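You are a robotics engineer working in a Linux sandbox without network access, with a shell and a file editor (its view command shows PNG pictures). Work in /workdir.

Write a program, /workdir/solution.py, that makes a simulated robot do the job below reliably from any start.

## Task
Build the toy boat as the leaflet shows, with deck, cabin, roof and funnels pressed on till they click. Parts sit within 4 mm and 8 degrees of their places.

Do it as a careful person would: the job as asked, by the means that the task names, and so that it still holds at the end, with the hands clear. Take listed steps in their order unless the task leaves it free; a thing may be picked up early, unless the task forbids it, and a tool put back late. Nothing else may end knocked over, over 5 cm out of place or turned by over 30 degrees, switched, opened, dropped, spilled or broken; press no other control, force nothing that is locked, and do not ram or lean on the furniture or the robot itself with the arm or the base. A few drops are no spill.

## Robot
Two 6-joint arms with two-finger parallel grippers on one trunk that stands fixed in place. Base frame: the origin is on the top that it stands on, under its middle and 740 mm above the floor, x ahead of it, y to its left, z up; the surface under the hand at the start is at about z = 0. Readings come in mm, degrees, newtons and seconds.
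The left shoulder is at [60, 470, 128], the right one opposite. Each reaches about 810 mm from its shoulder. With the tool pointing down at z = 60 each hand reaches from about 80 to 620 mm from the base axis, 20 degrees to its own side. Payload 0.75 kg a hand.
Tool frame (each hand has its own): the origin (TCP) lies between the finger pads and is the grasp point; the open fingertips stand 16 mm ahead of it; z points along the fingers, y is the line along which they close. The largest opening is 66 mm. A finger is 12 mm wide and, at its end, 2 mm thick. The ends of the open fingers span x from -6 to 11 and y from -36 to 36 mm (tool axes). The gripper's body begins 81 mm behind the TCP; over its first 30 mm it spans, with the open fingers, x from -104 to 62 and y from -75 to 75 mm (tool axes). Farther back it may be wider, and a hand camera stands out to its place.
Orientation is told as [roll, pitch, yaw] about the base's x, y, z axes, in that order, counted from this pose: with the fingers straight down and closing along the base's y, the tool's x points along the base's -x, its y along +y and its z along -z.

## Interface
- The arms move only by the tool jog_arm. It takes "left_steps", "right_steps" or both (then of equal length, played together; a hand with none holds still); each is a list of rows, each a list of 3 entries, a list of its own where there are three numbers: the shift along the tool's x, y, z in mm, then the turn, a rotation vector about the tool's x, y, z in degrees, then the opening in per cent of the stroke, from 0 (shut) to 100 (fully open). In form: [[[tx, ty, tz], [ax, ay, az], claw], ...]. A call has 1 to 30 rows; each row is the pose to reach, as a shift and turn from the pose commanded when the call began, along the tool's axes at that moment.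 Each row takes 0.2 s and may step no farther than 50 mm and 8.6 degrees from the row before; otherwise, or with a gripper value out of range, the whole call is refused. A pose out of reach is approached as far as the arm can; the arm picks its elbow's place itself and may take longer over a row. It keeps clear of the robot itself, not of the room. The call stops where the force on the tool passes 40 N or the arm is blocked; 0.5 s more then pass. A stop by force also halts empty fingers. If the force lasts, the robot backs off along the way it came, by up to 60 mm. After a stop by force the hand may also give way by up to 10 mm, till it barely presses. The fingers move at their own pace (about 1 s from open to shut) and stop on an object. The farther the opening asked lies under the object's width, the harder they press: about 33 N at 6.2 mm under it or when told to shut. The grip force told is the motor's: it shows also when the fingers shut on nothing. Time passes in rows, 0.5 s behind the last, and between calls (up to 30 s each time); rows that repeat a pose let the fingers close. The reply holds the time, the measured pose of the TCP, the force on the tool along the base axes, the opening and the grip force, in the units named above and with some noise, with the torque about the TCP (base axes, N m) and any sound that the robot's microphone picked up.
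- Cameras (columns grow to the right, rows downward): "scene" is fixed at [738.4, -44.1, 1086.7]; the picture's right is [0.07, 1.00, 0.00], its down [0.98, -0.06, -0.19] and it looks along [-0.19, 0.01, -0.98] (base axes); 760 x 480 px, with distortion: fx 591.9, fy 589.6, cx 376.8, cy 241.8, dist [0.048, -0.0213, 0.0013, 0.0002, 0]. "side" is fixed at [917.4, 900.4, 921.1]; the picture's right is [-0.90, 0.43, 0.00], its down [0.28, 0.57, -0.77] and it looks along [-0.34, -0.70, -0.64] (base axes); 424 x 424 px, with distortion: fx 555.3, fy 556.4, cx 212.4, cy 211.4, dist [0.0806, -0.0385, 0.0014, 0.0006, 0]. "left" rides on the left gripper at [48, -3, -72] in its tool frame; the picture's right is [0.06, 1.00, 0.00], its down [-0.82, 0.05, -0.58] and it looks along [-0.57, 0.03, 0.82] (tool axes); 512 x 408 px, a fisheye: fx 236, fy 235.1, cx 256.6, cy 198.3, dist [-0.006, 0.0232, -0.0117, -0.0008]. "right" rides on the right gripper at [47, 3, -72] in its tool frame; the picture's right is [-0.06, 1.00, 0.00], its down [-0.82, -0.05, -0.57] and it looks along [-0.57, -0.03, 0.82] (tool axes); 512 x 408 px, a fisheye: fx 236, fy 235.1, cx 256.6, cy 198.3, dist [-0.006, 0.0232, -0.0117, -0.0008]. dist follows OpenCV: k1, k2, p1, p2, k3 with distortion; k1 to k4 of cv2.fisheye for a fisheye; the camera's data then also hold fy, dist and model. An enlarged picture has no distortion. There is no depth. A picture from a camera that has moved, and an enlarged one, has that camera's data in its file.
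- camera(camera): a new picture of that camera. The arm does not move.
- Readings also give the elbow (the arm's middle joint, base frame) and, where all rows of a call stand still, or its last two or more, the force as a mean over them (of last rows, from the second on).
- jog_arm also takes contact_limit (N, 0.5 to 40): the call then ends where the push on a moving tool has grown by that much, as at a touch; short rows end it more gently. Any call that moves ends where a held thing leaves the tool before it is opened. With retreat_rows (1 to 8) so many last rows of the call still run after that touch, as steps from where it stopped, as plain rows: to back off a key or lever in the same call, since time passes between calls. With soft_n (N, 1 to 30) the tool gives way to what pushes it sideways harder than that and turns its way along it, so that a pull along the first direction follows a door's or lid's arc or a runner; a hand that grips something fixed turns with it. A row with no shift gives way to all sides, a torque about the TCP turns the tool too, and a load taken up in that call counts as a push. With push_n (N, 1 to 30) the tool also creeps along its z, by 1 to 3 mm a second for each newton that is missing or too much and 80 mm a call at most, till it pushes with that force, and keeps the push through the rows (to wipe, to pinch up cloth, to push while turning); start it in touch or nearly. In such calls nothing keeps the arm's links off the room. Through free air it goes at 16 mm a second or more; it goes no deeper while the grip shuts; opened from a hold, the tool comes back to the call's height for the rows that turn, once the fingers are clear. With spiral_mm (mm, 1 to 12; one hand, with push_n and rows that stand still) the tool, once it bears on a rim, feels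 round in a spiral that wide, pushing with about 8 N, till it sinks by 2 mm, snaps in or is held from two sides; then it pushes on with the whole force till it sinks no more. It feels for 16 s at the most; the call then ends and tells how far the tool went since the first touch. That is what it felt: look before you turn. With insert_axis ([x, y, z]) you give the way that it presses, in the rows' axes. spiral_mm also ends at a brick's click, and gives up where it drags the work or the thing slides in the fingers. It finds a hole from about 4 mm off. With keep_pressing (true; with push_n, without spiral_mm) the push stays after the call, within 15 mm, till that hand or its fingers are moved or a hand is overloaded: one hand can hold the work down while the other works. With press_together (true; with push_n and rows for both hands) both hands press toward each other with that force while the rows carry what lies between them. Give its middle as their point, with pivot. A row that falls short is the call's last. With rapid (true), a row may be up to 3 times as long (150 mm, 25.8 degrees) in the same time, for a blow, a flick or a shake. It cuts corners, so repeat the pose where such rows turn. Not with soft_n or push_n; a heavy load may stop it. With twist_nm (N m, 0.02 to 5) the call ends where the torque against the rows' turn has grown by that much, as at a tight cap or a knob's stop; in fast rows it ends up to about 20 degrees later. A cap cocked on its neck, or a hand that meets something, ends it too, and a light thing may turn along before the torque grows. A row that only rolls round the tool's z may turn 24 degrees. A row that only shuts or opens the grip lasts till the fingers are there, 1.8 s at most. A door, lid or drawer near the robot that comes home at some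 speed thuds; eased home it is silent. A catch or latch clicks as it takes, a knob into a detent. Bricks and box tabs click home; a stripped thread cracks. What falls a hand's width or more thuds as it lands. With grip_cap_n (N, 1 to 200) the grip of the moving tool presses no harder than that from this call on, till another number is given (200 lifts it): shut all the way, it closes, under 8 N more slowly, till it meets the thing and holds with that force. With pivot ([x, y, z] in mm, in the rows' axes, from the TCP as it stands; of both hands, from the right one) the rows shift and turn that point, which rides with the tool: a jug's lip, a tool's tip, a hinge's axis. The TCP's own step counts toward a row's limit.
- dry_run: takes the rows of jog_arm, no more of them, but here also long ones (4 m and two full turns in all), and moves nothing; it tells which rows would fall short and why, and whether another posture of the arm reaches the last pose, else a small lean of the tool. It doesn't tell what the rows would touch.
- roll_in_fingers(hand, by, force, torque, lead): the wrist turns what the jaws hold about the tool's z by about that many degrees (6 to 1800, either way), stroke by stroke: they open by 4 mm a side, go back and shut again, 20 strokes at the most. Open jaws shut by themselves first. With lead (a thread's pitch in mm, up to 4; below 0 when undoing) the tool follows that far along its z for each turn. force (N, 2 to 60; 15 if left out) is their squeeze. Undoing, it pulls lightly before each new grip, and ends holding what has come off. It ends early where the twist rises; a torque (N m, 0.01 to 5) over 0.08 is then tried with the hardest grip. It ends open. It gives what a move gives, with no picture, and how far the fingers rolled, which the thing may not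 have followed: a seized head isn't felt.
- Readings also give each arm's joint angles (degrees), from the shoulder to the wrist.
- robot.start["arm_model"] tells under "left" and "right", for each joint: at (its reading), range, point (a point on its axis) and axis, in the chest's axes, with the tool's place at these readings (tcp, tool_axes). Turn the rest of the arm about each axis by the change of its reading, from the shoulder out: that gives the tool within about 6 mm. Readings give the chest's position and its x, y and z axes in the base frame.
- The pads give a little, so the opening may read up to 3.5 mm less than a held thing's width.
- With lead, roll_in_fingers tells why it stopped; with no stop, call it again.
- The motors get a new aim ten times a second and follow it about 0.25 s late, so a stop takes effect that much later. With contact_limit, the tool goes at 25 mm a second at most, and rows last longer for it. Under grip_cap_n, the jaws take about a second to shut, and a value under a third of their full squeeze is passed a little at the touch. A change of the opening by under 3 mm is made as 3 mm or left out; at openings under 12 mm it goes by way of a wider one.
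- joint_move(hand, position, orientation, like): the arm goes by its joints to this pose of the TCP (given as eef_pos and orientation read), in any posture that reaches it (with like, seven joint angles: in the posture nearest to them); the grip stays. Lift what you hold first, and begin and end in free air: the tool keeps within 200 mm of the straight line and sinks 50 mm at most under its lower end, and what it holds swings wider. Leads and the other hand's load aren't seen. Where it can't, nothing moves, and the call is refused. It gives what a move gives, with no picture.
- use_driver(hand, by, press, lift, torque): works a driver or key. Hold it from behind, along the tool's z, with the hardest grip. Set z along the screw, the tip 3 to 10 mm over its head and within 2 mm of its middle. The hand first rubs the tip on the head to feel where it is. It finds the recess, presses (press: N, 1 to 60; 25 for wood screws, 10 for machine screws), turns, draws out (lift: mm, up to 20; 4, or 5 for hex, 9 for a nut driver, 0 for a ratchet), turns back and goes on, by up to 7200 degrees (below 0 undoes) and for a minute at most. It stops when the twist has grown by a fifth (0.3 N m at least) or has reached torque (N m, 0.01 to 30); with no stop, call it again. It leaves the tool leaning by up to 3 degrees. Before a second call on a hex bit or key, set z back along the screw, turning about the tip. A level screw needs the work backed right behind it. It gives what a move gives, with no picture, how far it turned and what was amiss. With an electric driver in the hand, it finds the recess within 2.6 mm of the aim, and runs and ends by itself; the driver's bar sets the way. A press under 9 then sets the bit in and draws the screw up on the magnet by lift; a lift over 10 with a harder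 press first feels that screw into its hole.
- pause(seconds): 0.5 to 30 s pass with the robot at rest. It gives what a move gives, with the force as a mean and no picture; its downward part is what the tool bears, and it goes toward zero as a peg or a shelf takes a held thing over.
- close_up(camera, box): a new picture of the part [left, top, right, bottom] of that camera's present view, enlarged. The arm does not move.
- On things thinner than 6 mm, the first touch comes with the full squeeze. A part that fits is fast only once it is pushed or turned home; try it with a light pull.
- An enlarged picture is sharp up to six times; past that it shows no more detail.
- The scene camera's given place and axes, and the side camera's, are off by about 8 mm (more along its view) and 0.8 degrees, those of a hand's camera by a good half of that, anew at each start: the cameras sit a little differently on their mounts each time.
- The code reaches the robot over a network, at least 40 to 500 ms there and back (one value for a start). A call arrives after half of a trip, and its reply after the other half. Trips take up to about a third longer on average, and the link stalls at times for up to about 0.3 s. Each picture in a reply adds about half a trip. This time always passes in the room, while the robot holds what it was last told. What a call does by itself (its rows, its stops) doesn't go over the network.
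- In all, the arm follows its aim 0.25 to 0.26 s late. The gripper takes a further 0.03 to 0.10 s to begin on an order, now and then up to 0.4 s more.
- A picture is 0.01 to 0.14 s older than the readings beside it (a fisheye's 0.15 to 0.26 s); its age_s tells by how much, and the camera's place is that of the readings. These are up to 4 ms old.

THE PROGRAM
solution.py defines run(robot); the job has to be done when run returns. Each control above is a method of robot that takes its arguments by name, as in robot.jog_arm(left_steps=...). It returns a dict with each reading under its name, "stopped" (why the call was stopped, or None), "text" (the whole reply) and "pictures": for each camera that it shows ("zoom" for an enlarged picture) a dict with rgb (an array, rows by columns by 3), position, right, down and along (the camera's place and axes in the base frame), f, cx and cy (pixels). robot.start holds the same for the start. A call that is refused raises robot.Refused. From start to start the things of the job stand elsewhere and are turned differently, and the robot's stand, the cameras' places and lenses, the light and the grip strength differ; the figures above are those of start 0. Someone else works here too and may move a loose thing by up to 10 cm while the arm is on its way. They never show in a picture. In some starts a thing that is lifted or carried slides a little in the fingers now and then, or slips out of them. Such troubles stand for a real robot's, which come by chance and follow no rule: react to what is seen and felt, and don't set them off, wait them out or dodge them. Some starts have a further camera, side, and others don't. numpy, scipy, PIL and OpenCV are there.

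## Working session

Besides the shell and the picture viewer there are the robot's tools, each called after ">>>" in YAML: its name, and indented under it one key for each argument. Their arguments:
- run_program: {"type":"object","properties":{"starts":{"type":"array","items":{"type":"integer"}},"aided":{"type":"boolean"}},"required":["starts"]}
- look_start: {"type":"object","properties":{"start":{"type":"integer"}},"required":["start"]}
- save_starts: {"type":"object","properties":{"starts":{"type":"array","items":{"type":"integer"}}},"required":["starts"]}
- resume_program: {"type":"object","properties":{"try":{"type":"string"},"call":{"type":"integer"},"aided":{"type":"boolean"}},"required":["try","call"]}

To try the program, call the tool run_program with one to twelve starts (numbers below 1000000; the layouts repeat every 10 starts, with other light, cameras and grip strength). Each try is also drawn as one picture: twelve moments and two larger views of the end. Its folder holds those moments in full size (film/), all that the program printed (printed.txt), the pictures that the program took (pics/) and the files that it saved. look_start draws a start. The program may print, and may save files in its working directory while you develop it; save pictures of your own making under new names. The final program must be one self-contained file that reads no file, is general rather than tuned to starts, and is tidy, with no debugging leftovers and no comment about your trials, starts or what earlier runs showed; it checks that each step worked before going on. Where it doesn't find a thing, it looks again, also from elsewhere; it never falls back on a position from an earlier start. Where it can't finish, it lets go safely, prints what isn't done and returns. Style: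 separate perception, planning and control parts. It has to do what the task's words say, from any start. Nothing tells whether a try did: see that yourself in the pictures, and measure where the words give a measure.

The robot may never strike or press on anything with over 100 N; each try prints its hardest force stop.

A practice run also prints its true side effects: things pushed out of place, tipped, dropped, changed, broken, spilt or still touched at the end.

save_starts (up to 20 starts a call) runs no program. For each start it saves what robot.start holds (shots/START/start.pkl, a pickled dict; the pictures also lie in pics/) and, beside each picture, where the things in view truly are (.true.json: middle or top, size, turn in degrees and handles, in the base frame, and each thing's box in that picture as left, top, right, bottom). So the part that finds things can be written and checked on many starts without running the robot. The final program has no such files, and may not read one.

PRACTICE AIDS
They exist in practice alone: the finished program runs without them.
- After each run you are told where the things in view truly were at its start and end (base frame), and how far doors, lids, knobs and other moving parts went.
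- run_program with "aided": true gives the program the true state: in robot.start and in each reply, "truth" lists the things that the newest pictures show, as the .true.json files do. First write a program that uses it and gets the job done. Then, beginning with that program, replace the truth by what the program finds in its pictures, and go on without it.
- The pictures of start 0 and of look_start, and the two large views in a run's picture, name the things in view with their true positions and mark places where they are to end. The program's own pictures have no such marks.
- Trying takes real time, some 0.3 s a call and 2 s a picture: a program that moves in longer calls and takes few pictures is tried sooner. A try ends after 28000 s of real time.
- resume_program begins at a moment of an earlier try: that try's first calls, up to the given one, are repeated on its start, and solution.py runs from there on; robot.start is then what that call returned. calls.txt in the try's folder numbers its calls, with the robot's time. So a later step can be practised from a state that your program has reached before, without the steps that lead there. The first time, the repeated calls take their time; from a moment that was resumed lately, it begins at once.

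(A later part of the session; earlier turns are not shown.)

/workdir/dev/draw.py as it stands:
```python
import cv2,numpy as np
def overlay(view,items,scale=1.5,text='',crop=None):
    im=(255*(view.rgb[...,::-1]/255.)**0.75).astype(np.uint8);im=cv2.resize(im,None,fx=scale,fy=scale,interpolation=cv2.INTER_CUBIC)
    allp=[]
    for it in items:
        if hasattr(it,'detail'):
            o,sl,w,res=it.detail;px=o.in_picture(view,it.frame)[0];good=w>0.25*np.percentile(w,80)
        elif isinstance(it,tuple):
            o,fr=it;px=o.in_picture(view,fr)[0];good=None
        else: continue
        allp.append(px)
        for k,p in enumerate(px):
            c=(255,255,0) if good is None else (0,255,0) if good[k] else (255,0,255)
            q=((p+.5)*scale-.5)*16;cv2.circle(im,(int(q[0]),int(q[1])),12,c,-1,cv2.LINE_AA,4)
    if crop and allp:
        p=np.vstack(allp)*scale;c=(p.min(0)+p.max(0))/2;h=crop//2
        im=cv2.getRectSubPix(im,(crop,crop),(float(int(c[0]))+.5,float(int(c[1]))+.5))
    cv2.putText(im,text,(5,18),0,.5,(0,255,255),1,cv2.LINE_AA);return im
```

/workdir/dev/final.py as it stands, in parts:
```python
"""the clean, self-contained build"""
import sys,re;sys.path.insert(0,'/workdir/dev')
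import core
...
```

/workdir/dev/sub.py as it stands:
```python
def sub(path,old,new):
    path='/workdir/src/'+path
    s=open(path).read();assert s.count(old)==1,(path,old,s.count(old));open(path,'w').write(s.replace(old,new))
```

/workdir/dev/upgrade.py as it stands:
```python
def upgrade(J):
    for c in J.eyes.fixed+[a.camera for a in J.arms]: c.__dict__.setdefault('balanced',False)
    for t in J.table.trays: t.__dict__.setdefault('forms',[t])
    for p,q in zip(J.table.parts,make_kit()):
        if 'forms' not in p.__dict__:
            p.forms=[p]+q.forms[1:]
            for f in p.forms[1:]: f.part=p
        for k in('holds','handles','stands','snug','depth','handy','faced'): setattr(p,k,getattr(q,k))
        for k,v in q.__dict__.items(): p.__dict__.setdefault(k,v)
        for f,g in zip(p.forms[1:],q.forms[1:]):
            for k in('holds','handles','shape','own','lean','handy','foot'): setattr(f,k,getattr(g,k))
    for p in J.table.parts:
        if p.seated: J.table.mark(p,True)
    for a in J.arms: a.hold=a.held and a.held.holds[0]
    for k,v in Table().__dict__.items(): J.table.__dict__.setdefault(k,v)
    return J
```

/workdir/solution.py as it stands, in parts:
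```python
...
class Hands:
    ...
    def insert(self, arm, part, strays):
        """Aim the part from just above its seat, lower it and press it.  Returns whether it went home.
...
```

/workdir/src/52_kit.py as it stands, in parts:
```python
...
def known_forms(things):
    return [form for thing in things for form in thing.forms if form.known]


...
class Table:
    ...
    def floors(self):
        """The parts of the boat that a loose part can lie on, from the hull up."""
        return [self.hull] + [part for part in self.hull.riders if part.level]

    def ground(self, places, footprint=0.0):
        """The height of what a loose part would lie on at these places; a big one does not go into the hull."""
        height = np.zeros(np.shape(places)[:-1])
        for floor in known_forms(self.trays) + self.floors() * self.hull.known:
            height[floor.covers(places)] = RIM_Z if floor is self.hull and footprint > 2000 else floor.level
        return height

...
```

```bash
cd /workdir && cat > /tmp/e3.py <<'E'
import sys;sys.path.insert(0,'/workdir/dev')
from sub import sub
sub('52_kit.py','''        for floor in known_forms(self.trays) + self.floors() * self.hull.known:
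''','''        for floor in known_forms(self.trays + (self.floors() if self.hull.known else [])):
''')
E
python /tmp/e3.py; python dev/final.py; grep -nE "\] \* |\) \* (self|part|thing)\.[a-z]+\b" solution.py | grep -E "\[[^]]*\] \* [a-z(]" | cut -c1-190; diff /tmp/sol_038.py solution.py
```

```text
2402 lines 120 widest
unused ['_', 'run']
undefined ['trouble']
144:        cosine = (rows[:, 6:9] * rows[:, 9:12]).sum(1)
203:                start, normals = low.copy(), np.eye(3)[others] * np.array(signs)[:, None]
228:            convex = first[0] * second[1] - first[1] * second[0] > 1e-6
283:    multiple = offsets[hit] / np.minimum((rays[ray] * normals[hit]).sum(1), -1e-9)
295:        size = curves[:, 16] * view.focal[0] / np.linalg.norm(sight, axis=1)
306:        normal = [slope[:, None] * along + tip[:, None] * towards + sign * side[:, None] * across for sign in (1, -1)]
308:        points = [core + radius[:, None] * n for n in normal + [middle]]
338:        normal = tangent[:, ::-1] * (1, -1)
457:        return np.c_[np.vstack([corner, corner[::-1] * (-1, 1), -corner, corner[::-1] * (1, -1)]), np.full(8, z)]
523:                u, v = (u * gain + 2 * k[2] * u * v + k[3] * (r2 + 2 * u * u),
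524:                        v * gain + k[2] * (r2 + 2 * v * v) + 2 * k[3] * u * v)
612:    lines = pixels[:, None] + steps[:, None] * normal[:, None]
638:        slopes = np.c_[outline.normals, np.cross(outline.points, outline.normals)] * scale[:, None]
718:    slopes = np.c_[normals, np.cross(points, normals)] * template.scale[:, None] @ root
864:            rotation = turn(self.axes[k] * (joints[k] - self.home[k]))
1006:        outward = (np.roll(ring, -1, axis=0) - ring)[:, ::-1] * (1, -1)
1040:        self.depth, self.clicks, self.handy = depth, clicks, [0.0] * bool(period)
1078:        self.handles = [Hold(((foot + top) / 2, 0, 0), top - foot, LENGTHWISE)] * bool(top - foot < 50)
1425:        for guess in [BY_COLOUR, BY_EDGES] + [PERCHED] * fell:
1447:                fits += [(thing, sighting, frame)] * bool(recognised(sighting))
1536:    out = tool[:3, 3] - linkage.lengths[2] * tool[:3, 2] - linkage.shoulder
1553:    ahead, across, under = np.array([forearm, aside, forearm[2] * level - (forearm @ level) * UP]) @ tool[:3, 2]
1555:               3 * (leaflet_gap(linkage.shoulder + np.arange(100, 300, 8)[:, None] * beam).min() - 23),
1909:                self.send([self.linkage.moved(self.allowance(leads))] * int(np.clip(5 * seconds - 5, 1, 21)))
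2069:            spin = upright((0, 0, 0), part.miss()[5] * part.faced)
2375:            for spot in itertools.chain([part.home] * vacant, lying, free_spots(part, [arm], others)):
965c965
< DECK_Z, ROOF_Z, FUNNEL_Z = 36.6, 79.5, 89.8
---
> RIM_Z, DECK_Z, ROOF_Z, FUNNEL_Z = 40.0, 36.6, 79.5, 89.8
975a976
>     level: the height at which it bears loose parts, once it is in its place; 0 if it bears none
978c979
<     def __init__(self, name, shape, period):
---
>     def __init__(self, name, shape, period, level=0.0):
981c982,983
<         self.foot, self.forms = self.lowest(np.eye(4)), [self]
---
>         self.foot, self.forms, self.level = self.lowest(np.eye(4)), [self], level
>         self.footprint = np.prod(np.ptp(shape.cloud(), axis=0)[:2])
988a991,994
>     def lost(self):
>         """Whether it is missing although it was seen before, or although it was searched for."""
>         return not self.found() and (self.slot is not None or self.searches > 0)
> 
1121a1128
>     hull.level, deck.level, cabin.level, roof.level = FLOOR_Z, top, top + CABIN_TOP, ROOF_Z + ROOF_TOP
1134,1135c1141,1142
<         self.trays, self.parts = [Thing("tray", tray, np.pi) for _ in range(2)], make_kit()
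<         self.hull, self.deck = self.parts[0], self.named("deck")
---
>         self.trays, self.parts = [Thing("tray", tray, np.pi, TRAY_FLOOR) for _ in range(2)], make_kit()
>         self.hull = self.parts[0]
1159,1160c1166,1171
<     def ground(self, places):
<         """The height of what a loose part would lie on at these places."""
---
>     def floors(self):
>         """The parts of the boat that a loose part can lie on, from the hull up."""
>         return [self.hull] + [part for part in self.hull.riders if part.level]
> 
>     def ground(self, places, footprint=0.0):
>         """The height of what a loose part would lie on at these places; a big one does not go into the hull."""
1162,1164c1173,1174
<         for thing, level in [(tray, TRAY_FLOOR) for tray in self.trays] + [(self.hull, FLOOR_Z)]:
<             if thing.known:
<                 height[thing.covers(places)] = DECK_Z + DECK_TOP if thing is self.hull and self.deck.seated else level
---
>         for floor in known_forms(self.trays + (self.floors() if self.hull.known else [])):
>             height[floor.covers(places)] = RIM_Z if floor is self.hull and footprint > 2000 else floor.level
1168,1171c1178,1181
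<         """The known things that leave no room for this one where they are."""
<         floors = [self.hull] + [self.deck] * self.deck.seated
<         rivals = self.trays if thing in self.trays else [part for part in self.parts if part not in floors]
<         return [rival for rival in known_forms(rivals) if not rival.rides_on(thing)]
---
>         """The known things that leave no room for this one where they are; it may lie on far smaller ones."""
>         above = self.parts[self.parts.index(self.floors()[-1]) + 1:]
>         rivals = known_forms(self.trays if thing in self.trays else above)
>         return [rival for rival in rivals if not rival.rides_on(thing) and 2 * rival.footprint > thing.footprint]
1202a1213,1228
> class Guess:
>     """How a thing is sought: the weight of paints that light can mimic, and how far it may be from lying flat."""
> 
>     def __init__(self, neutral, height=0.0, lean_deg=0.0):
>         self.neutral, self.height, self.lean_deg = neutral, height, lean_deg
> 
>     def unrest(self, frame, eye):
>         """The doubt that this adds to a level pose that was found by a camera at `eye`."""
>         ray = eye[:3, 3] - frame[:3, 3]
>         step = np.r_[self.height * ray / ray[2] @ frame[:3, :3], 0, 0, 0]
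>         return np.outer(step, step) + resting_spread(frame, 0, 0, 0, self.lean_deg)
> 
> 
> BY_COLOUR, BY_EDGES, PERCHED = Guess(1.5), Guess(0.0), Guess(1.5, 15, 15)
> 
> 
1374c1400
<             height = self.table.ground(places) * (thing not in self.table.trays)
---
>             height = self.table.ground(places, thing.footprint) * (thing not in self.table.trays)
1380c1406
<     def candidates(self, camera, tiles, thing, neutral):
---
>     def candidates(self, camera, tiles, thing, guess):
1384c1410
<                    scan(view, eye, shape, thing.rests(), area, self.room_for(camera, view, thing), neutral)]
---
>                    scan(view, eye, shape, thing.rests(), area, self.room_for(camera, view, thing), guess.neutral)]
1385a1412
>             doubt = doubt + guess.unrest(frame, eye)
1394c1421
<         and it may rest on something with one end.
---
>         and it may rest on something with one end.  One that fell from a height may be perched anywhere.
1396,1399c1423,1427
<         lost = thing.slot is not None or thing.searches
<         forms = thing.forms if lost else [thing]
<         for neutral in (1.5, 0.0):
<             fits = [fit for form in forms for fit in self.recognise(camera, tiles, form, neutral, len(forms) == 1)]
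---
>         forms, astray = thing.forms if thing.lost() else [thing], thing.lost() and thing in self.table.parts[1:]
>         fell = any(form.slot is not None and form.lowest(form.pose) > 10 for form in forms)
>         for guess in [BY_COLOUR, BY_EDGES] + [PERCHED] * fell:
>             fits = [fit for form in forms for fit in self.recognise(camera, tiles, form, guess, len(forms) == 1)
>                     if guess is not PERCHED or form.lowest(camera.pose @ fit[1].frame) > -8]
1402,1403c1430,1431
<                 self.adopt(camera, form, sighting, rest)
<                 if lost and thing in self.table.parts[1:]:
---
>                 self.adopt(camera, form, sighting, rest, guess)
>                 if astray:
1407c1435
<     def recognise(self, camera, tiles, thing, neutral, hasty):
---
>     def recognise(self, camera, tiles, thing, guess, hasty):
1410c1438
<         for sighting, frame, doubt in self.candidates(camera, tiles, thing, neutral):
---
>         for sighting, frame, doubt in self.candidates(camera, tiles, thing, guess):
1415c1443
<         for rough, frame, doubt in sorted(doubtful, key=lambda fit: -fit[0].match - neutral * fit[0].colour)[:3]:
---
>         for rough, frame, doubt in sorted(doubtful, key=lambda fit: -fit[0].match - guess.neutral * fit[0].colour)[:3]:
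1422,1423c1450,1451
<     def adopt(self, camera, thing, sighting, rest):
<         """Start a thing's estimate from a sighting of it that lies as in `rest`."""
---
>     def adopt(self, camera, thing, sighting, rest, guess):
>         """Start a thing's estimate from a sighting of it that lies about as in `rest`."""
1432c1460
<         self.world.put(thing, None, frame, resting_spread(frame, 40, 20))
---
>         self.world.put(thing, None, frame, resting_spread(frame, 40, 20) + guess.unrest(frame, camera.pose))
1983,1984c2011,2012
<             turned = np.linalg.norm(twist_between(planned, part.pose)[3:])
<             if turned > 14 * DEG or arm_margin(arm.linkage, part.pose @ grasp) < -10:
---
>             turned, risen = np.linalg.norm(twist_between(planned, part.pose)[3:]), part.pose[2, 3] - planned[2, 3]
>             if turned > 14 * DEG or abs(risen) > 8 or arm_margin(arm.linkage, part.pose @ grasp) < -10:
2169c2197,2200
<         """Check that each loose thing is where it was, and search for those that are not."""
---
>         """Check that each loose thing is where it was, and search for those that are not.
> 
>         What is lost already is sought first, since it may have fallen on something and hide it.
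>         """
2172,2174c2203,2207
<         things.sort(key=lambda part: -np.prod(np.ptp(part.shape.cloud(), axis=0)[:2]))
<         tiles = eyes.tiles(eyes.fixed[0])
<         for form in known_forms(things):
---
>         things.sort(key=lambda part: -part.footprint)
>         tiles, placed = eyes.tiles(eyes.fixed[0]), known_forms(things)
>         for thing in filter(Thing.lost, things):
>             eyes.seek(eyes.fixed[0], tiles, thing)
>         for form in placed:
2184c2217
<         """Look for a part that the fixed cameras have missed: on its seat, then from nearby."""
---
>         """Look for a part that the fixed cameras have missed: under another, on its seat, then from nearby."""
2185a2219,2220
>         if part is table.hull and part.slot is not None:
>             part.known = any(form.covers(part.pose[:3, 3]) for form in known_forms(table.waiting()))
2214c2249
<         for part in [hull] + waiting[:1]:
---
>         for part in waiting[:1] + [hull]:
```

>>> run_program:
  starts: [80,81,82,83,84,85,86,87,88,89]

```text
start 80: the program ran to its end; ended at 1027 s after 626 calls; force stops 0; side effects: none; picture: runs/041_start80/film.png
truly, at the start (base frame, mm): boat hull middle [494.0, -88.0, 20.0], turned 85.0 degrees; ballast weight middle [594.0, -323.0, 15.0], turned 175.0 degrees; ballast weight middle [598.0, -274.0, 15.0], turned 175.0 degrees; paddle wheel axle middle [477.0, -285.0, 31.0], turned 175.0 degrees; boat mast middle [412.0, 262.0, 51.0], turned 97.0 degrees; toy captain middle [467.0, 268.0, 25.0], turned 97.0 degrees; orange lifebuoy middle [530.0, 268.0, 9.0], turned 97.0 degrees; white lifebuoy middle [594.0, 275.0, 9.0], turned 97.0 degrees; boat deck middle [498.0, -394.0, 22.0], turned 175.0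 degrees; boat cabin middle [599.0, 168.0, 24.0], turned 97.0 degrees; cabin roof middle [520.0, 159.0, 15.0], turned 97.0 degrees; boat funnel middle [429.0, 123.0, 22.0], turned 97.0 degrees; boat funnel middle [422.0, 180.0, 22.0], turned 97.0 degrees; small red t-shirt middle [204.0, -254.0, 11.0], its own corners (two of the hem, then the upper outer ends) [[95.0, -281.0, 12.0], [95.0, -207.0, 8.0], [174.0, -188.0, 9.0], [176.0, -319.0, 11.0]], the middle of its top edge [92.0, -259.0, 8.0], 27% lying open; boat leaflet middle [196.0, 156.0, 133.0], turned 87.0 degrees; deck parts tray middle [507.0, -342.0, 7.0], turned 85.0 degrees
truly, at the end (base frame, mm): boat hull middle [392.0, -28.0, 20.0], turned 126.0 degrees; ballast weight middle [374.0, -4.0, 16.0], turned -54.0 degrees; ballast weight middle [432.0, -82.0, 16.0], turned 127.0 degrees; paddle wheel axle middle [413.0, -56.0, 29.0], turned -144.0 degrees; boat mast middle [347.0, 32.0, 92.0], turned 66.0 degrees; toy captain middle [368.0, 5.0, 66.0], turned 126.0 degrees; orange lifebuoy middle [441.0, -93.0, 50.0], turned 125.0 degrees; white lifebuoy middle [440.0, -92.0, 60.0], turned 112.0 degrees; boat deck middle [392.0, -28.0, 54.0], turned 126.0 degrees; boat cabin middle [403.0, -44.0, 65.0], turned 126.0 degrees; cabin roof middle [403.0, -44.0, 91.0], turned 126.0 degrees; boat funnel middle [392.0, -27.0, 108.0], turned 81.0 degrees; boat funnel middle [415.0, -60.0, 108.0], turned 50.0 degrees; deck parts tray middle [507.0, -342.0, 7.0], turned 85.0 degrees; small red t-shirt middle [204.0, -254.0, 11.0], its own corners (two of the hem, then the upper outer ends) [[95.0, -281.0, 12.0], [95.0, -207.0, 8.0], [174.0, -188.0, 9.0], [176.0, -319.0, 11.0]], the middle of its top edge [92.0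, -259.0, 8.0], 27% lying open; cabin parts tray middle [510.0, 203.0, 9.0], turned 97.0 degrees
The boat is built.

start 81: the program ran to its end; ended at 985 s after 569 calls; force stops 0; side effects: none; picture: runs/041_start81/film.png
truly, at the start (base frame, mm): boat hull middle [479.0, -74.0, 20.0], turned 115.0 degrees; ballast weight middle [602.0, -302.0, 15.0], turned -170.0 degrees; ballast weight middle [594.0, -252.0, 15.0], turned -170.0 degrees; paddle wheel axle middle [479.0, -294.0, 31.0], turned -170.0 degrees; boat mast middle [397.0, 260.0, 51.0], turned 95.0 degrees; toy captain middle [452.0, 265.0, 25.0], turned 95.0 degrees; orange lifebuoy middle [515.0, 262.0, 9.0], turned 95.0 degrees; white lifebuoy middle [579.0, 267.0, 9.0], turned 95.0 degrees; boat deck middle [527.0, -394.0, 22.0], turned -170.0 degrees; boat cabin middle [581.0, 160.0, 24.0], turned 95.0 degrees; cabin roof middle [501.0, 154.0, 15.0], turned 95.0 degrees; boat funnel middle [408.0, 121.0, 22.0], turned 95.0 degrees; boat funnel middle [404.0, 179.0, 22.0], turned 95.0 degrees; cabin parts tray middle [492.0, 198.0, 9.0], turned 95.0 degrees; boat leaflet middle [193.0, 72.0, 133.0], turned 89.0 degrees; small red t-shirt middle [204.0, -254.0, 11.0], its own corners (two of the hem, then the upper outer ends) [[95.0, -281.0, 12.0], [95.0, -207.0, 8.0], [174.0, -188.0, 9.0], [176.0, -319.0, 11.0]], the middle of its top edge [92.0, -259.0, 8.0], 27% lying open
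truly, at the end (base frame, mm): boat hull middle [389.0, -27.0, 20.0], turned 127.0 degrees; ballast weight middle [370.0, -2.0, 16.0], turned -53.0 degrees; ballast weight middle [430.0, -81.0, 16.0], turned 127.0 degrees; paddle wheel axle middle [409.0, -55.0, 29.0], turned -143.0 degrees; boat mast middle [344.0, 33.0, 92.0], turned 68.0 degrees; toy captain middle [364.0, 7.0, 66.0], turned 129.0 degrees; orange lifebuoy middle [437.0, -93.0, 50.0], turned 97.0 degrees; white lifebuoy middle [437.0, -91.0, 60.0], turned 68.0 degrees; boat deck middle [389.0, -27.0, 54.0], turned 127.0 degrees; boat cabin middle [401.0, -43.0, 65.0], turned 127.0 degrees; cabin roof middle [401.0, -43.0, 91.0], turned 126.0 degrees; boat funnel middle [412.0, -59.0, 108.0], turned 98.0 degrees; boat funnel middle [389.0, -27.0, 108.0], turned 39.0 degrees; deck parts tray middle [523.0, -342.0, 7.0], turned 100.0 degrees; small red t-shirt middle [204.0, -254.0, 11.0], its own corners (two of the hem, then the upper outer ends) [[95.0, -281.0, 12.0], [95.0, -207.0, 8.0], [174.0, -188.0, 9.0], [176.0, -319.0, 11.0]], the middle of its top edge [92.0, -259.0, 8.0], 27% lying open; cabin parts tray middle [492.0, 198.0, 9.0], turned 95.0 degrees
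The boat is built.

start 82: the program ran to its end; ended at 1111 s after 581 calls; force stops 0; side effects: none; picture: runs/041_start82/film.png
truly, at the start (base frame, mm): boat hull middle [480.0, -78.0, 20.0], turned 77.0 degrees; ballast weight middle [605.0, -308.0, 15.0], turned 175.0 degrees; ballast weight middle [609.0, -258.0, 15.0], turned 175.0 degrees; paddle wheel axle middle [488.0, -268.0, 31.0], turned 175.0 degrees; boat mast middle [418.0, 259.0, 51.0], turned 88.0 degrees; toy captain middle [473.0, 257.0, 25.0], turned 88.0 degrees; orange lifebuoy middle [536.0, 248.0, 9.0], turned 88.0 degrees; white lifebuoy middle [600.0, 246.0, 9.0], turned 88.0 degrees; boat deck middle [508.0, -377.0, 22.0], turned 175.0 degrees; boat cabin middle [590.0, 139.0, 24.0], turned 88.0 degrees; cabin roof middle [510.0, 141.0, 15.0], turned 88.0 degrees; boat funnel middle [414.0, 119.0, 22.0], turned 88.0 degrees; boat funnel middle [416.0, 177.0, 22.0], turned 88.0 degrees; boat leaflet middle [193.0, 76.0, 133.0], turned 99.0 degrees; cabin parts tray middle [506.0, 186.0, 9.0], turned 88.0 degrees; small red t-shirt middle [204.0, -254.0, 11.0], its own corners (two of the hem, then the upper outer ends) [[95.0, -281.0, 12.0], [95.0, -207.0, 8.0], [174.0, -188.0, 9.0], [176.0, -319.0, 11.0]], the middle of its top edge [92.0, -259.0, 8.0], 27% lying open
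truly, at the end (base frame, mm): boat hull middle [404.0, -26.0, 20.0], turned 127.0 degrees; ballast weight middle [386.0, -2.0, 16.0], turned -53.0 degrees; ballast weight middle [445.0, -80.0, 16.0], turned 126.0 degrees; paddle wheel axle middle [426.0, -54.0, 29.0], turned -143.0 degrees; boat mast middle [359.0, 34.0, 92.0], turned 67.0 degrees; toy captain middle [379.0, 7.0, 66.0], turned 126.0 degrees; orange lifebuoy middle [454.0, -90.0, 50.0], turned 145.0 degrees; white lifebuoy middle [453.0, -91.0, 60.0], turned 101.0 degrees; boat deck middle [404.0, -26.0, 54.0], turned 127.0 degrees; boat cabin middle [416.0, -42.0, 65.0], turned 127.0 degrees; cabin roof middle [416.0, -42.0, 91.0], turned 127.0 degrees; boat funnel middle [404.0, -26.0, 108.0], turned 81.0 degrees; boat funnel middle [428.0, -58.0, 108.0], turned 66.0 degrees; deck parts tray middle [518.0, -326.0, 7.0], turned 85.0 degrees; small red t-shirt middle [204.0, -254.0, 11.0], its own corners (two of the hem, then the upper outer ends) [[95.0, -281.0, 12.0], [95.0, -207.0, 8.0], [174.0, -188.0, 9.0], [176.0, -319.0, 11.0]], the middle of its top edge [92.0, -259.0, 8.0], 27% lying open; cabin parts tray middle [506.0, 186.0, 9.0], turned 88.0 degrees
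The boat is built.

start 83: the program ran to its end; ended at 1115 s after 681 calls; force stops 0; side effects: none; picture: runs/041_start83/film.png
truly, at the start (base frame, mm): boat hull middle [481.0, -47.0, 20.0], turned 89.0 degrees; ballast weight middle [611.0, -302.0, 15.0], turned 174.0 degrees; ballast weight middle [617.0, -252.0, 15.0], turned 174.0 degrees; paddle wheel axle middle [495.0, -260.0, 31.0], turned 174.0 degrees; boat mast middle [429.0, 258.0, 51.0], turned 92.0 degrees; toy captain middle [484.0, 261.0, 25.0], turned 92.0 degrees; orange lifebuoy middle [547.0, 255.0, 9.0], turned 92.0 degrees; white lifebuoy middle [611.0, 258.0, 9.0], turned 92.0 degrees; boat deck middle [513.0, -369.0, 22.0], turned 174.0 degrees; boat cabin middle [609.0, 151.0, 24.0], turned 92.0 degrees; cabin roof middle [529.0, 147.0, 15.0], turned 92.0 degrees; boat funnel middle [435.0, 118.0, 22.0], turned 92.0 degrees; boat funnel middle [432.0, 176.0, 22.0], turned 92.0 degrees; boat leaflet middle [198.0, 119.0, 133.0], turned 89.0 degrees; cabin parts tray middle [522.0, 192.0, 9.0], turned 92.0 degrees; small red t-shirt middle [204.0, -254.0, 11.0], its own corners (two of the hem, then the upper outer ends) [[95.0, -281.0, 12.0], [95.0, -207.0, 8.0], [174.0, -188.0, 9.0], [176.0, -319.0, 11.0]], the middle of its top edge [92.0, -259.0, 8.0], 27% lying open
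truly, at the end (base frame, mm): boat hull middle [398.0, -23.0, 20.0], turned 125.0 degrees; ballast weight middle [382.0, 1.0, 16.0], turned -55.0 degrees; ballast weight middle [436.0, -79.0, 16.0], turned 124.0 degrees; paddle wheel axle middle [418.0, -52.0, 29.0], turned -145.0 degrees; boat mast middle [355.0, 39.0, 92.0], turned 65.0 degrees; toy captain middle [375.0, 10.0, 66.0], turned 125.0 degrees; orange lifebuoy middle [443.0, -90.0, 50.0], turned 140.0 degrees; white lifebuoy middle [444.0, -90.0, 60.0], turned 133.0 degrees; boat deck middle [398.0, -23.0, 54.0], turned 125.0 degrees; boat cabin middle [409.0, -40.0, 65.0], turned 125.0 degrees; cabin roof middle [409.0, -40.0, 91.0], turned 124.0 degrees; boat funnel middle [398.0, -23.0, 108.0], turned 80.0 degrees; boat funnel middle [421.0, -56.0, 108.0], turned 49.0 degrees; deck parts tray middle [524.0, -318.0, 7.0], turned 84.0 degrees; small red t-shirt middle [204.0, -254.0, 11.0], its own corners (two of the hem, then the upper outer ends) [[95.0, -281.0, 12.0], [95.0, -207.0, 8.0], [174.0, -188.0, 9.0], [176.0, -319.0, 11.0]], the middle of its top edge [92.0, -259.0, 8.0], 27% lying open; cabin parts tray middle [522.0, 192.0, 9.0], turned 92.0 degrees
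Trouble: the right arm was stopped in row 6 (right hand): the held thing left the tool
Trouble: the right arm was stopped in row 6 (right hand): the held thing left the tool
The boat is built.

start 84: the program ran to its end; ended at 1198 s after 586 calls; force stops 0; side effects: none; picture: runs/041_start84/film.png
truly, at the start (base frame, mm): boat hull middle [485.0, -66.0, 20.0], turned 123.0 degrees; ballast weight middle [600.0, -328.0, 15.0], turned 170.0 degrees; ballast weight middle [608.0, -279.0, 15.0], turned 170.0 degrees; paddle wheel axle middle [486.0, -280.0, 31.0], turned 170.0 degrees; boat mast middle [405.0, 258.0, 51.0], turned 91.0 degrees; toy captain middle [460.0, 258.0, 25.0], turned 91.0 degrees; orange lifebuoy middle [523.0, 251.0, 9.0], turned 91.0 degrees; white lifebuoy middle [587.0, 251.0, 9.0], turned 91.0 degrees; boat deck middle [498.0, -390.0, 22.0], turned 170.0 degrees; boat cabin middle [581.0, 144.0, 24.0], turned 91.0 degrees; cabin roof middle [501.0, 144.0, 15.0], turned 91.0 degrees; boat funnel middle [406.0, 118.0, 22.0], turned 91.0 degrees; boat funnel middle [406.0, 176.0, 22.0], turned 91.0 degrees; boat leaflet middle [198.0, 104.0, 133.0], turned 88.0 degrees; cabin parts tray middle [496.0, 189.0, 9.0], turned 91.0 degrees; small red t-shirt middle [204.0, -254.0, 11.0], its own corners (two of the hem, then the upper outer ends) [[95.0, -281.0, 12.0], [95.0, -207.0, 8.0], [174.0, -188.0, 9.0], [176.0, -319.0, 11.0]], the middle of its top edge [92.0, -259.0, 8.0], 27% lying open
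truly, at the end (base frame, mm): boat hull middle [390.0, -29.0, 20.0], turned 126.0 degrees; ballast weight middle [373.0, -5.0, 16.0], turned -54.0 degrees; ballast weight middle [431.0, -84.0, 16.0], turned 127.0 degrees; paddle wheel axle middle [411.0, -57.0, 29.0], turned -144.0 degrees; boat mast middle [346.0, 32.0, 92.0], turned 67.0 degrees; toy captain middle [367.0, 4.0, 66.0], turned 126.0 degrees; orange lifebuoy middle [437.0, -95.0, 50.0], turned 111.0 degrees; white lifebuoy middle [438.0, -95.0, 60.0], turned 96.0 degrees; boat deck middle [390.0, -29.0, 54.0], turned 126.0 degrees; boat cabin middle [402.0, -45.0, 65.0], turned 126.0 degrees; cabin roof middle [402.0, -45.0, 91.0], turned 125.0 degrees; boat funnel middle [413.0, -62.0, 108.0], turned 109.0 degrees; boat funnel middle [390.0, -29.0, 108.0], turned 35.0 degrees; deck parts tray middle [512.0, -340.0, 7.0], turned 80.0 degrees; small red t-shirt middle [204.0, -254.0, 11.0], its own corners (two of the hem, then the upper outer ends) [[95.0, -281.0, 12.0], [95.0, -207.0, 8.0], [174.0, -188.0, 9.0], [176.0, -319.0, 11.0]], the middle of its top edge [92.0, -259.0, 8.0], 27% lying open; cabin parts tray middle [495.0, 189.0, 9.0], turned 91.0 degrees
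The boat is built.

start 85: the program ran to its end; ended at 965 s after 551 calls; force stops 0; side effects: none; picture: runs/041_start85/film.png
truly, at the start (base frame, mm): boat hull middle [445.0, -101.0, 20.0], turned 111.0 degrees; ballast weight middle [598.0, -337.0, 15.0], turned 174.0 degrees; ballast weight middle [603.0, -288.0, 15.0], turned 174.0 degrees; paddle wheel axle middle [482.0, -296.0, 31.0], turned 174.0 degrees; boat mast middle [414.0, 257.0, 51.0], turned 91.0 degrees; toy captain middle [469.0, 258.0, 25.0], turned 91.0 degrees; orange lifebuoy middle [532.0, 252.0, 9.0], turned 91.0 degrees; white lifebuoy middle [596.0, 253.0, 9.0], turned 91.0 degrees; boat deck middle [500.0, -405.0, 22.0], turned 174.0 degrees; boat cabin middle [591.0, 146.0, 24.0], turned 91.0 degrees; cabin roof middle [511.0, 144.0, 15.0], turned 91.0 degrees; boat funnel middle [416.0, 117.0, 22.0], turned 91.0 degrees; boat funnel middle [415.0, 175.0, 22.0], turned 91.0 degrees; small red t-shirt middle [204.0, -254.0, 11.0], its own corners (two of the hem, then the upper outer ends) [[95.0, -281.0, 12.0], [95.0, -207.0, 8.0], [174.0, -188.0, 9.0], [176.0, -319.0, 11.0]], the middle of its top edge [92.0, -259.0, 8.0], 27% lying open; boat leaflet middle [188.0, 75.0, 133.0], turned 92.0 degrees; deck parts tray middle [511.0, -354.0, 7.0], turned 84.0 degrees
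truly, at the end (base frame, mm): boat hull middle [394.0, -28.0, 20.0], turned 126.0 degrees; ballast weight middle [377.0, -4.0, 16.0], turned -54.0 degrees; ballast weight middle [433.0, -83.0, 16.0], turned 127.0 degrees; paddle wheel axle middle [415.0, -56.0, 29.0], turned -143.0 degrees; boat mast middle [349.0, 33.0, 92.0], turned 67.0 degrees; toy captain middle [370.0, 5.0, 66.0], turned 127.0 degrees; orange lifebuoy middle [443.0, -92.0, 50.0], turned 36.0 degrees; white lifebuoy middle [442.0, -93.0, 60.0], turned 25.0 degrees; boat deck middle [394.0, -28.0, 54.0], turned 127.0 degrees; boat cabin middle [406.0, -44.0, 65.0], turned 127.0 degrees; cabin roof middle [406.0, -44.0, 91.0], turned 127.0 degrees; boat funnel middle [393.0, -28.0, 108.0], turned 83.0 degrees; boat funnel middle [418.0, -60.0, 108.0], turned 53.0 degrees; deck parts tray middle [511.0, -354.0, 7.0], turned 84.0 degrees; small red t-shirt middle [204.0, -254.0, 11.0], its own corners (two of the hem, then the upper outer ends) [[95.0, -281.0, 12.0], [95.0, -207.0, 8.0], [174.0, -188.0, 9.0], [176.0, -319.0, 11.0]], the middle of its top edge [92.0, -259.0, 8.0], 27% lying open; cabin parts tray middle [505.0, 189.0, 9.0], turned 91.0 degrees
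The boat is built.

start 86: the program ran to its end; ended at 1081 s after 604 calls; force stops 0; side effects: none; picture: runs/041_start86/film.png
truly, at the start (base frame, mm): boat hull middle [463.0, -84.0, 20.0], turned 120.0 degrees; ballast weight middle [596.0, -336.0, 15.0], turned 172.0 degrees; ballast weight middle [603.0, -286.0, 15.0], turned 172.0 degrees; paddle wheel axle middle [481.0, -291.0, 31.0], turned 172.0 degrees; boat mast middle [424.0, 268.0, 51.0], turned 94.0 degrees; toy captain middle [478.0, 272.0, 25.0], turned 94.0 degrees; orange lifebuoy middle [542.0, 268.0, 9.0], turned 94.0 degrees; white lifebuoy middle [606.0, 272.0, 9.0], turned 94.0 degrees; boat deck middle [496.0, -401.0, 22.0], turned 172.0 degrees; boat cabin middle [606.0, 165.0, 24.0], turned 94.0 degrees; cabin roof middle [526.0, 160.0, 15.0], turned 94.0 degrees; boat funnel middle [433.0, 129.0, 22.0], turned 94.0 degrees; boat funnel middle [429.0, 187.0, 22.0], turned 94.0 degrees; boat leaflet middle [190.0, 73.0, 133.0], turned 83.0 degrees; cabin parts tray middle [518.0, 204.0, 9.0], turned 94.0 degrees; small red t-shirt middle [204.0, -254.0, 11.0], its own corners (two of the hem, then the upper outer ends) [[95.0, -281.0, 12.0], [95.0, -207.0, 8.0], [174.0, -188.0, 9.0], [176.0, -319.0, 11.0]], the middle of its top edge [92.0, -259.0, 8.0], 27% lying open
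truly, at the end (base frame, mm): boat hull middle [390.0, -25.0, 20.0], turned 128.0 degrees; ballast weight middle [372.0, -1.0, 16.0], turned -54.0 degrees; ballast weight middle [431.0, -79.0, 16.0], turned 128.0 degrees; paddle wheel axle middle [412.0, -53.0, 29.0], turned -142.0 degrees; boat mast middle [344.0, 35.0, 92.0], turned 67.0 degrees; toy captain middle [365.0, 7.0, 66.0], turned 127.0 degrees; orange lifebuoy middle [441.0, -88.0, 50.0], turned 51.0 degrees; white lifebuoy middle [441.0, -88.0, 60.0], turned 7.0 degrees; boat deck middle [390.0, -25.0, 54.0], turned 128.0 degrees; boat cabin middle [403.0, -41.0, 65.0], turned 127.0 degrees; cabin roof middle [403.0, -41.0, 91.0], turned 127.0 degrees; boat funnel middle [415.0, -57.0, 108.0], turned 97.0 degrees; boat funnel middle [390.0, -25.0, 108.0], turned 36.0 degrees; deck parts tray middle [508.0, -350.0, 7.0], turned 82.0 degrees; small red t-shirt middle [204.0, -254.0, 11.0], its own corners (two of the hem, then the upper outer ends) [[95.0, -281.0, 12.0], [95.0, -207.0, 8.0], [174.0, -188.0, 9.0], [176.0, -319.0, 11.0]], the middle of its top edge [92.0, -259.0, 8.0], 27% lying open; cabin parts tray middle [518.0, 205.0, 9.0], turned 94.0 degrees
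The boat is built.

start 87: the program ran to its end; ended at 913 s after 554 calls; force stops 0; side effects: none; picture: runs/041_start87/film.png
truly, at the start (base frame, mm): boat hull middle [477.0, -72.0, 20.0], turned 101.0 degrees; ballast weight middle [600.0, -336.0, 15.0], turned 176.0 degrees; ballast weight middle [604.0, -286.0, 15.0], turned 176.0 degrees; paddle wheel axle middle [483.0, -298.0, 31.0], turned 176.0 degrees; boat mast middle [409.0, 257.0, 51.0], turned 92.0 degrees; toy captain middle [464.0, 259.0, 25.0], turned 92.0 degrees; orange lifebuoy middle [527.0, 253.0, 9.0], turned 92.0 degrees; white lifebuoy middle [591.0, 256.0, 9.0], turned 92.0 degrees; boat deck middle [504.0, -407.0, 22.0], turned 176.0 degrees; boat cabin middle [588.0, 149.0, 24.0], turned 92.0 degrees; cabin roof middle [508.0, 146.0, 15.0], turned 92.0 degrees; boat funnel middle [414.0, 117.0, 22.0], turned 92.0 degrees; boat funnel middle [412.0, 175.0, 22.0], turned 92.0 degrees; small red t-shirt middle [204.0, -254.0, 11.0], its own corners (two of the hem, then the upper outer ends) [[95.0, -281.0, 12.0], [95.0, -207.0, 8.0], [174.0, -188.0, 9.0], [176.0, -319.0, 11.0]], the middle of its top edge [92.0, -259.0, 8.0], 27% lying open; boat leaflet middle [186.0, 145.0, 133.0], turned 81.0 degrees; deck parts tray middle [513.0, -355.0, 7.0], turned 86.0 degrees
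truly, at the end (base frame, mm): boat hull middle [394.0, -24.0, 20.0], turned 125.0 degrees; ballast weight middle [377.0, 0.0, 16.0], turned -55.0 degrees; ballast weight middle [433.0, -80.0, 16.0], turned 125.0 degrees; paddle wheel axle middle [414.0, -54.0, 29.0], turned -145.0 degrees; boat mast middle [351.0, 38.0, 92.0], turned 65.0 degrees; toy captain middle [371.0, 9.0, 66.0], turned 125.0 degrees; orange lifebuoy middle [441.0, -90.0, 50.0], turned 155.0 degrees; white lifebuoy middle [441.0, -90.0, 60.0], turned 96.0 degrees; boat deck middle [394.0, -24.0, 54.0], turned 125.0 degrees; boat cabin middle [406.0, -41.0, 65.0], turned 125.0 degrees; cabin roof middle [406.0, -41.0, 91.0], turned 124.0 degrees; boat funnel middle [394.0, -24.0, 108.0], turned 80.0 degrees; boat funnel middle [417.0, -57.0, 108.0], turned 35.0 degrees; deck parts tray middle [513.0, -355.0, 7.0], turned 86.0 degrees; small red t-shirt middle [204.0, -254.0, 11.0], its own corners (two of the hem, then the upper outer ends) [[95.0, -281.0, 12.0], [95.0, -207.0, 8.0], [174.0, -188.0, 9.0], [176.0, -319.0, 11.0]], the middle of its top edge [92.0, -259.0, 8.0], 27% lying open; cabin parts tray middle [502.0, 190.0, 9.0], turned 92.0 degrees
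The boat is built.

start 88: the program ran to its end; ended at 1128 s after 566 calls; force stops 0; side effects: none; picture: runs/041_start88/film.png
truly, at the start (base frame, mm): boat hull middle [459.0, -77.0, 20.0], turned 87.0 degrees; ballast weight middle [584.0, -327.0, 15.0], turned 168.0 degrees; ballast weight middle [594.0, -278.0, 15.0], turned 168.0 degrees; paddle wheel axle middle [472.0, -275.0, 31.0], turned 168.0 degrees; boat mast middle [421.0, 266.0, 51.0], turned 86.0 degrees; toy captain middle [476.0, 262.0, 25.0], turned 86.0 degrees; orange lifebuoy middle [538.0, 250.0, 9.0], turned 86.0 degrees; white lifebuoy middle [602.0, 246.0, 9.0], turned 86.0 degrees; boat deck middle [480.0, -386.0, 22.0], turned 168.0 degrees; boat cabin middle [588.0, 139.0, 24.0], turned 86.0 degrees; cabin roof middle [508.0, 145.0, 15.0], turned 86.0 degrees; boat funnel middle [411.0, 126.0, 22.0], turned 86.0 degrees; boat funnel middle [415.0, 184.0, 22.0], turned 86.0 degrees; boat leaflet middle [178.0, 130.0, 133.0], turned 86.0 degrees; small red t-shirt middle [204.0, -254.0, 11.0], its own corners (two of the hem, then the upper outer ends) [[95.0, -281.0, 12.0], [95.0, -207.0, 8.0], [174.0, -188.0, 9.0], [176.0, -319.0, 11.0]], the middle of its top edge [92.0, -259.0, 8.0], 27% lying open; cabin parts tray middle [506.0, 190.0, 9.0], turned 86.0 degrees
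truly, at the end (base frame, mm): boat hull middle [400.0, -34.0, 20.0], turned 125.0 degrees; ballast weight middle [438.0, -90.0, 16.0], turned 125.0 degrees; ballast weight middle [384.0, -9.0, 16.0], turned -56.0 degrees; paddle wheel axle middle [421.0, -63.0, 29.0], turned -145.0 degrees; boat mast middle [357.0, 29.0, 92.0], turned 65.0 degrees; toy captain middle [376.0, 1.0, 66.0], turned 125.0 degrees; orange lifebuoy middle [447.0, -100.0, 50.0], turned 123.0 degrees; white lifebuoy middle [447.0, -100.0, 60.0], turned 124.0 degrees; boat deck middle [400.0, -34.0, 54.0], turned 124.0 degrees; boat cabin middle [411.0, -50.0, 65.0], turned 124.0 degrees; cabin roof middle [411.0, -50.0, 91.0], turned 124.0 degrees; boat funnel middle [422.0, -67.0, 108.0], turned 110.0 degrees; boat funnel middle [400.0, -34.0, 108.0], turned 34.0 degrees; deck parts tray middle [496.0, -336.0, 7.0], turned 78.0 degrees; small red t-shirt middle [204.0, -254.0, 11.0], its own corners (two of the hem, then the upper outer ends) [[95.0, -281.0, 12.0], [95.0, -207.0, 8.0], [174.0, -188.0, 9.0], [176.0, -319.0, 11.0]], the middle of its top edge [92.0, -259.0, 8.0], 27% lying open; cabin parts tray middle [506.0, 190.0, 9.0], turned 86.0 degrees
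The boat is built.

start 89: the program ran to its end; ended at 1031 s after 726 calls; force stops 0; side effects: none; picture: runs/041_start89/film.png
truly, at the start (base frame, mm): boat hull middle [484.0, -39.0, 20.0], turned 85.0 degrees; ballast weight middle [612.0, -339.0, 15.0], turned 175.0 degrees; ballast weight middle [616.0, -289.0, 15.0], turned 175.0 degrees; paddle wheel axle middle [495.0, -300.0, 31.0], turned 175.0 degrees; boat mast middle [395.0, 268.0, 51.0], turned 94.0 degrees; toy captain middle [450.0, 271.0, 25.0], turned 94.0 degrees; orange lifebuoy middle [513.0, 267.0, 9.0], turned 94.0 degrees; white lifebuoy middle [577.0, 272.0, 9.0], turned 94.0 degrees; boat deck middle [516.0, -409.0, 22.0], turned 175.0 degrees; boat cabin middle [577.0, 164.0, 24.0], turned 94.0 degrees; cabin roof middle [497.0, 159.0, 15.0], turned 94.0 degrees; boat funnel middle [404.0, 128.0, 22.0], turned 94.0 degrees; boat funnel middle [400.0, 186.0, 22.0], turned 94.0 degrees; boat leaflet middle [196.0, 136.0, 133.0], turned 88.0 degrees; cabin parts tray middle [489.0, 204.0, 9.0], turned 94.0 degrees; small red t-shirt middle [204.0, -254.0, 11.0], its own corners (two of the hem, then the upper outer ends) [[95.0, -281.0, 12.0], [95.0, -207.0, 8.0], [174.0, -188.0, 9.0], [176.0, -319.0, 11.0]], the middle of its top edge [92.0, -259.0, 8.0], 27% lying open
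truly, at the end (base frame, mm): boat hull middle [389.0, -32.0, 20.0], turned 125.0 degrees; ballast weight middle [373.0, -7.0, 16.0], turned -55.0 degrees; ballast weight middle [429.0, -88.0, 16.0], turned 124.0 degrees; paddle wheel axle middle [409.0, -60.0, 29.0], turned -146.0 degrees; boat mast middle [347.0, 29.0, 92.0], turned 66.0 degrees; toy captain middle [366.0, 2.0, 66.0], turned 126.0 degrees; orange lifebuoy middle [435.0, -98.0, 50.0], turned 173.0 degrees; white lifebuoy middle [435.0, -98.0, 60.0], turned 96.0 degrees; boat deck middle [389.0, -32.0, 54.0], turned 124.0 degrees; boat cabin middle [400.0, -48.0, 65.0], turned 124.0 degrees; cabin roof middle [400.0, -48.0, 91.0], turned 124.0 degrees; boat funnel middle [412.0, -65.0, 108.0], turned 110.0 degrees; boat funnel middle [389.0, -32.0, 108.0], turned 11.0 degrees; deck parts tray middle [525.0, -358.0, 7.0], turned 85.0 degrees; small red t-shirt middle [204.0, -254.0, 11.0], its own corners (two of the hem, then the upper outer ends) [[95.0, -281.0, 12.0], [95.0, -207.0, 8.0], [174.0, -188.0, 9.0], [176.0, -319.0, 11.0]], the middle of its top edge [92.0, -259.0, 8.0], 27% lying open; cabin parts tray middle [489.0, 204.0, 9.0], turned 94.0 degrees
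Trouble: the orange buoy is not where it was
The boat is built.
```

```bash
cd /workdir && cp solution.py /tmp/sol_041.py && rm -rf /tmp/src_041 && cp -r src /tmp/src_041 && cat dev/ver.py && python dev/ver.py <<'E'
80: 392 -28 20 126, 374 -4 16 -54, 432 -82 16 127, 413 -56 29 -144, 347 32 92 66, 368 5 66 126, 441 -93 50 125, 440 -92 60 112, 392 -28 54 126, 403 -44 65 126, 403 -44 91 126, 392 -27 108 81, 415 -60 108 50
81: 389 -27 20 127, 370 -2 16 -53, 430 -81 16 127, 409 -55 29 -143, 344 33 92 68, 364 7 66 129, 437 -93 50 97, 437 -91 60 68, 389 -27 54 127, 401 -43 65 127, 401 -43 91 126, 412 -59 108 98, 389 -27 108 39
82: 404 -26 20 127, 386 -2 16 -53, 445 -80 16 126, 426 -54 29 -143, 359 34 92 67, 379 7 66 126, 454 -90 50 145, 453 -91 60 101, 404 -26 54 127, 416 -42 65 127, 416 -42 91 127, 404 -26 108 81, 428 -58 108 66
83: 398 -23 20 125, 382 1 16 -55, 436 -79 16 124, 418 -52 29 -145, 355 39 92 65, 375 10 66 125, 443 -90 50 140, 444 -90 60 133, 398 -23 54 125, 409 -40 65 125, 409 -40 91 124, 398 -23 108 80, 421 -56 108 49
84: 390 -29 20 126, 373 -5 16 -54, 431 -84 16 127, 411 -57 29 -144, 346 32 92 67, 367 4 66 126, 437 -95 50 111, 438 -95 60 96, 390 -29 54 126, 402 -45 65 126, 402 -45 91 125, 413 -62 108 109, 390 -29 108 35
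85: 394 -28 20 126, 377 -4 16 -54, 433 -83 16 127, 415 -56 29 -143, 349 33 92 67, 370 5 66 127, 443 -92 50 36, 442 -93 60 25, 394 -28 54 127, 406 -44 65 127, 406 -44 91 127, 393 -28 108 83, 418 -60 108 53
86: 390 -25 20 128, 372 -1 16 -54, 431 -79 16 128, 412 -53 29 -142, 344 35 92 67, 365 7 66 127, 441 -88 50 51, 441 -88 60 7, 390 -25 54 128, 403 -41 65 127, 403 -41 91 127, 415 -57 108 97, 390 -25 108 36
87: 394 -24 20 125, 377 0 16 -55, 433 -80 16 125, 414 -54 29 -145, 351 38 92 65, 371 9 66 125, 441 -90 50 155, 441 -90 60 96, 394 -24 54 125, 406 -41 65 125, 406 -41 91 124, 394 -24 108 80, 417 -57 108 35
88: 400 -34 20 125, 438 -90 16 125, 384 -9 16 -56, 421 -63 29 -145, 357 29 92 65, 376 1 66 125, 447 -100 50 123, 447 -100 60 124, 400 -34 54 124, 411 -50 65 124, 411 -50 91 124, 422 -67 108 110, 400 -34 108 34
89: 389 -32 20 125, 373 -7 16 -55, 429 -88 16 124, 409 -60 29 -146, 347 29 92 66, 366 2 66 126, 435 -98 50 173, 435 -98 60 96, 389 -32 54 124, 400 -48 65 124, 400 -48 91 124, 412 -65 108 110, 389 -32 108 11
E
cat runs/041_start83/printed.txt
```

```text
"""ends typed from the run reports: start: hull, w, w, axle, mast, captain, orange, white, deck, cabin, roof, funnel, funnel (x y z yaw each)"""
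import sys,numpy as np
N='w w axle mast captain orange white deck cabin roof funnel funnel'.split()
SEAT={'w':[(-68,16),(30,16)],'axle':[(-35,29)],'deck':[(0,54)],'cabin':[(-20,64.5)],'roof':[(-20,90.5)],'funnel':[(-39,108),(-1,108)],'orange':[(-80,50)],'white':[(-80,60)],'captain':[(42,66)],'mast':[(76,92)]}
PER={'w':180,'axle':180,'deck':360,'cabin':180,'roof':180,'captain':360}
for l in sys.stdin:
    if not l.strip(): continue
    s,r=l.split(':');A=np.array([x.split() for x in r.split(',')],float);h=A[0];a=np.radians(h[3]);R=np.array([[np.cos(a),-np.sin(a)],[np.sin(a),np.cos(a)]]);E=[];Y=[]
    for n,t in zip(N,A[1:]):
        p=np.r_[(t[:2]-h[:2])@R,t[2]];E.append((min(np.linalg.norm(p-(x,0,z)) for x,z in SEAT[n]),n))
        if n in PER: Y.append((abs((t[3]-h[3]-90*(n=='axle')+PER[n]/2)%PER[n]-PER[n]/2),n))
    print(s,len(E),'worst %.1f mm (%s)'%max(E),'%.0f deg (%s)'%max(Y),'OK' if max(E)[0]<4 and max(Y)[0]<8 else 'BAD')
80 12 worst 2.0 mm (orange) 1 deg (w) OK
81 12 worst 2.1 mm (orange) 2 deg (captain) OK
82 12 worst 1.9 mm (orange) 1 deg (w) OK
83 12 worst 1.8 mm (captain) 1 deg (w) OK
84 12 worst 2.0 mm (captain) 1 deg (w) OK
85 12 worst 2.1 mm (orange) 1 deg (w) OK
86 12 worst 1.7 mm (white) 2 deg (w) OK
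87 12 worst 1.8 mm (captain) 1 deg (roof) OK
88 12 worst 1.3 mm (w) 1 deg (w) OK
89 12 worst 2.0 mm (mast) 1 deg (w) OK
Trouble: the right arm was stopped in row 6 (right hand): the held thing left the tool
Trouble: the right arm was stopped in row 6 (right hand): the held thing left the tool
The boat is built.
```

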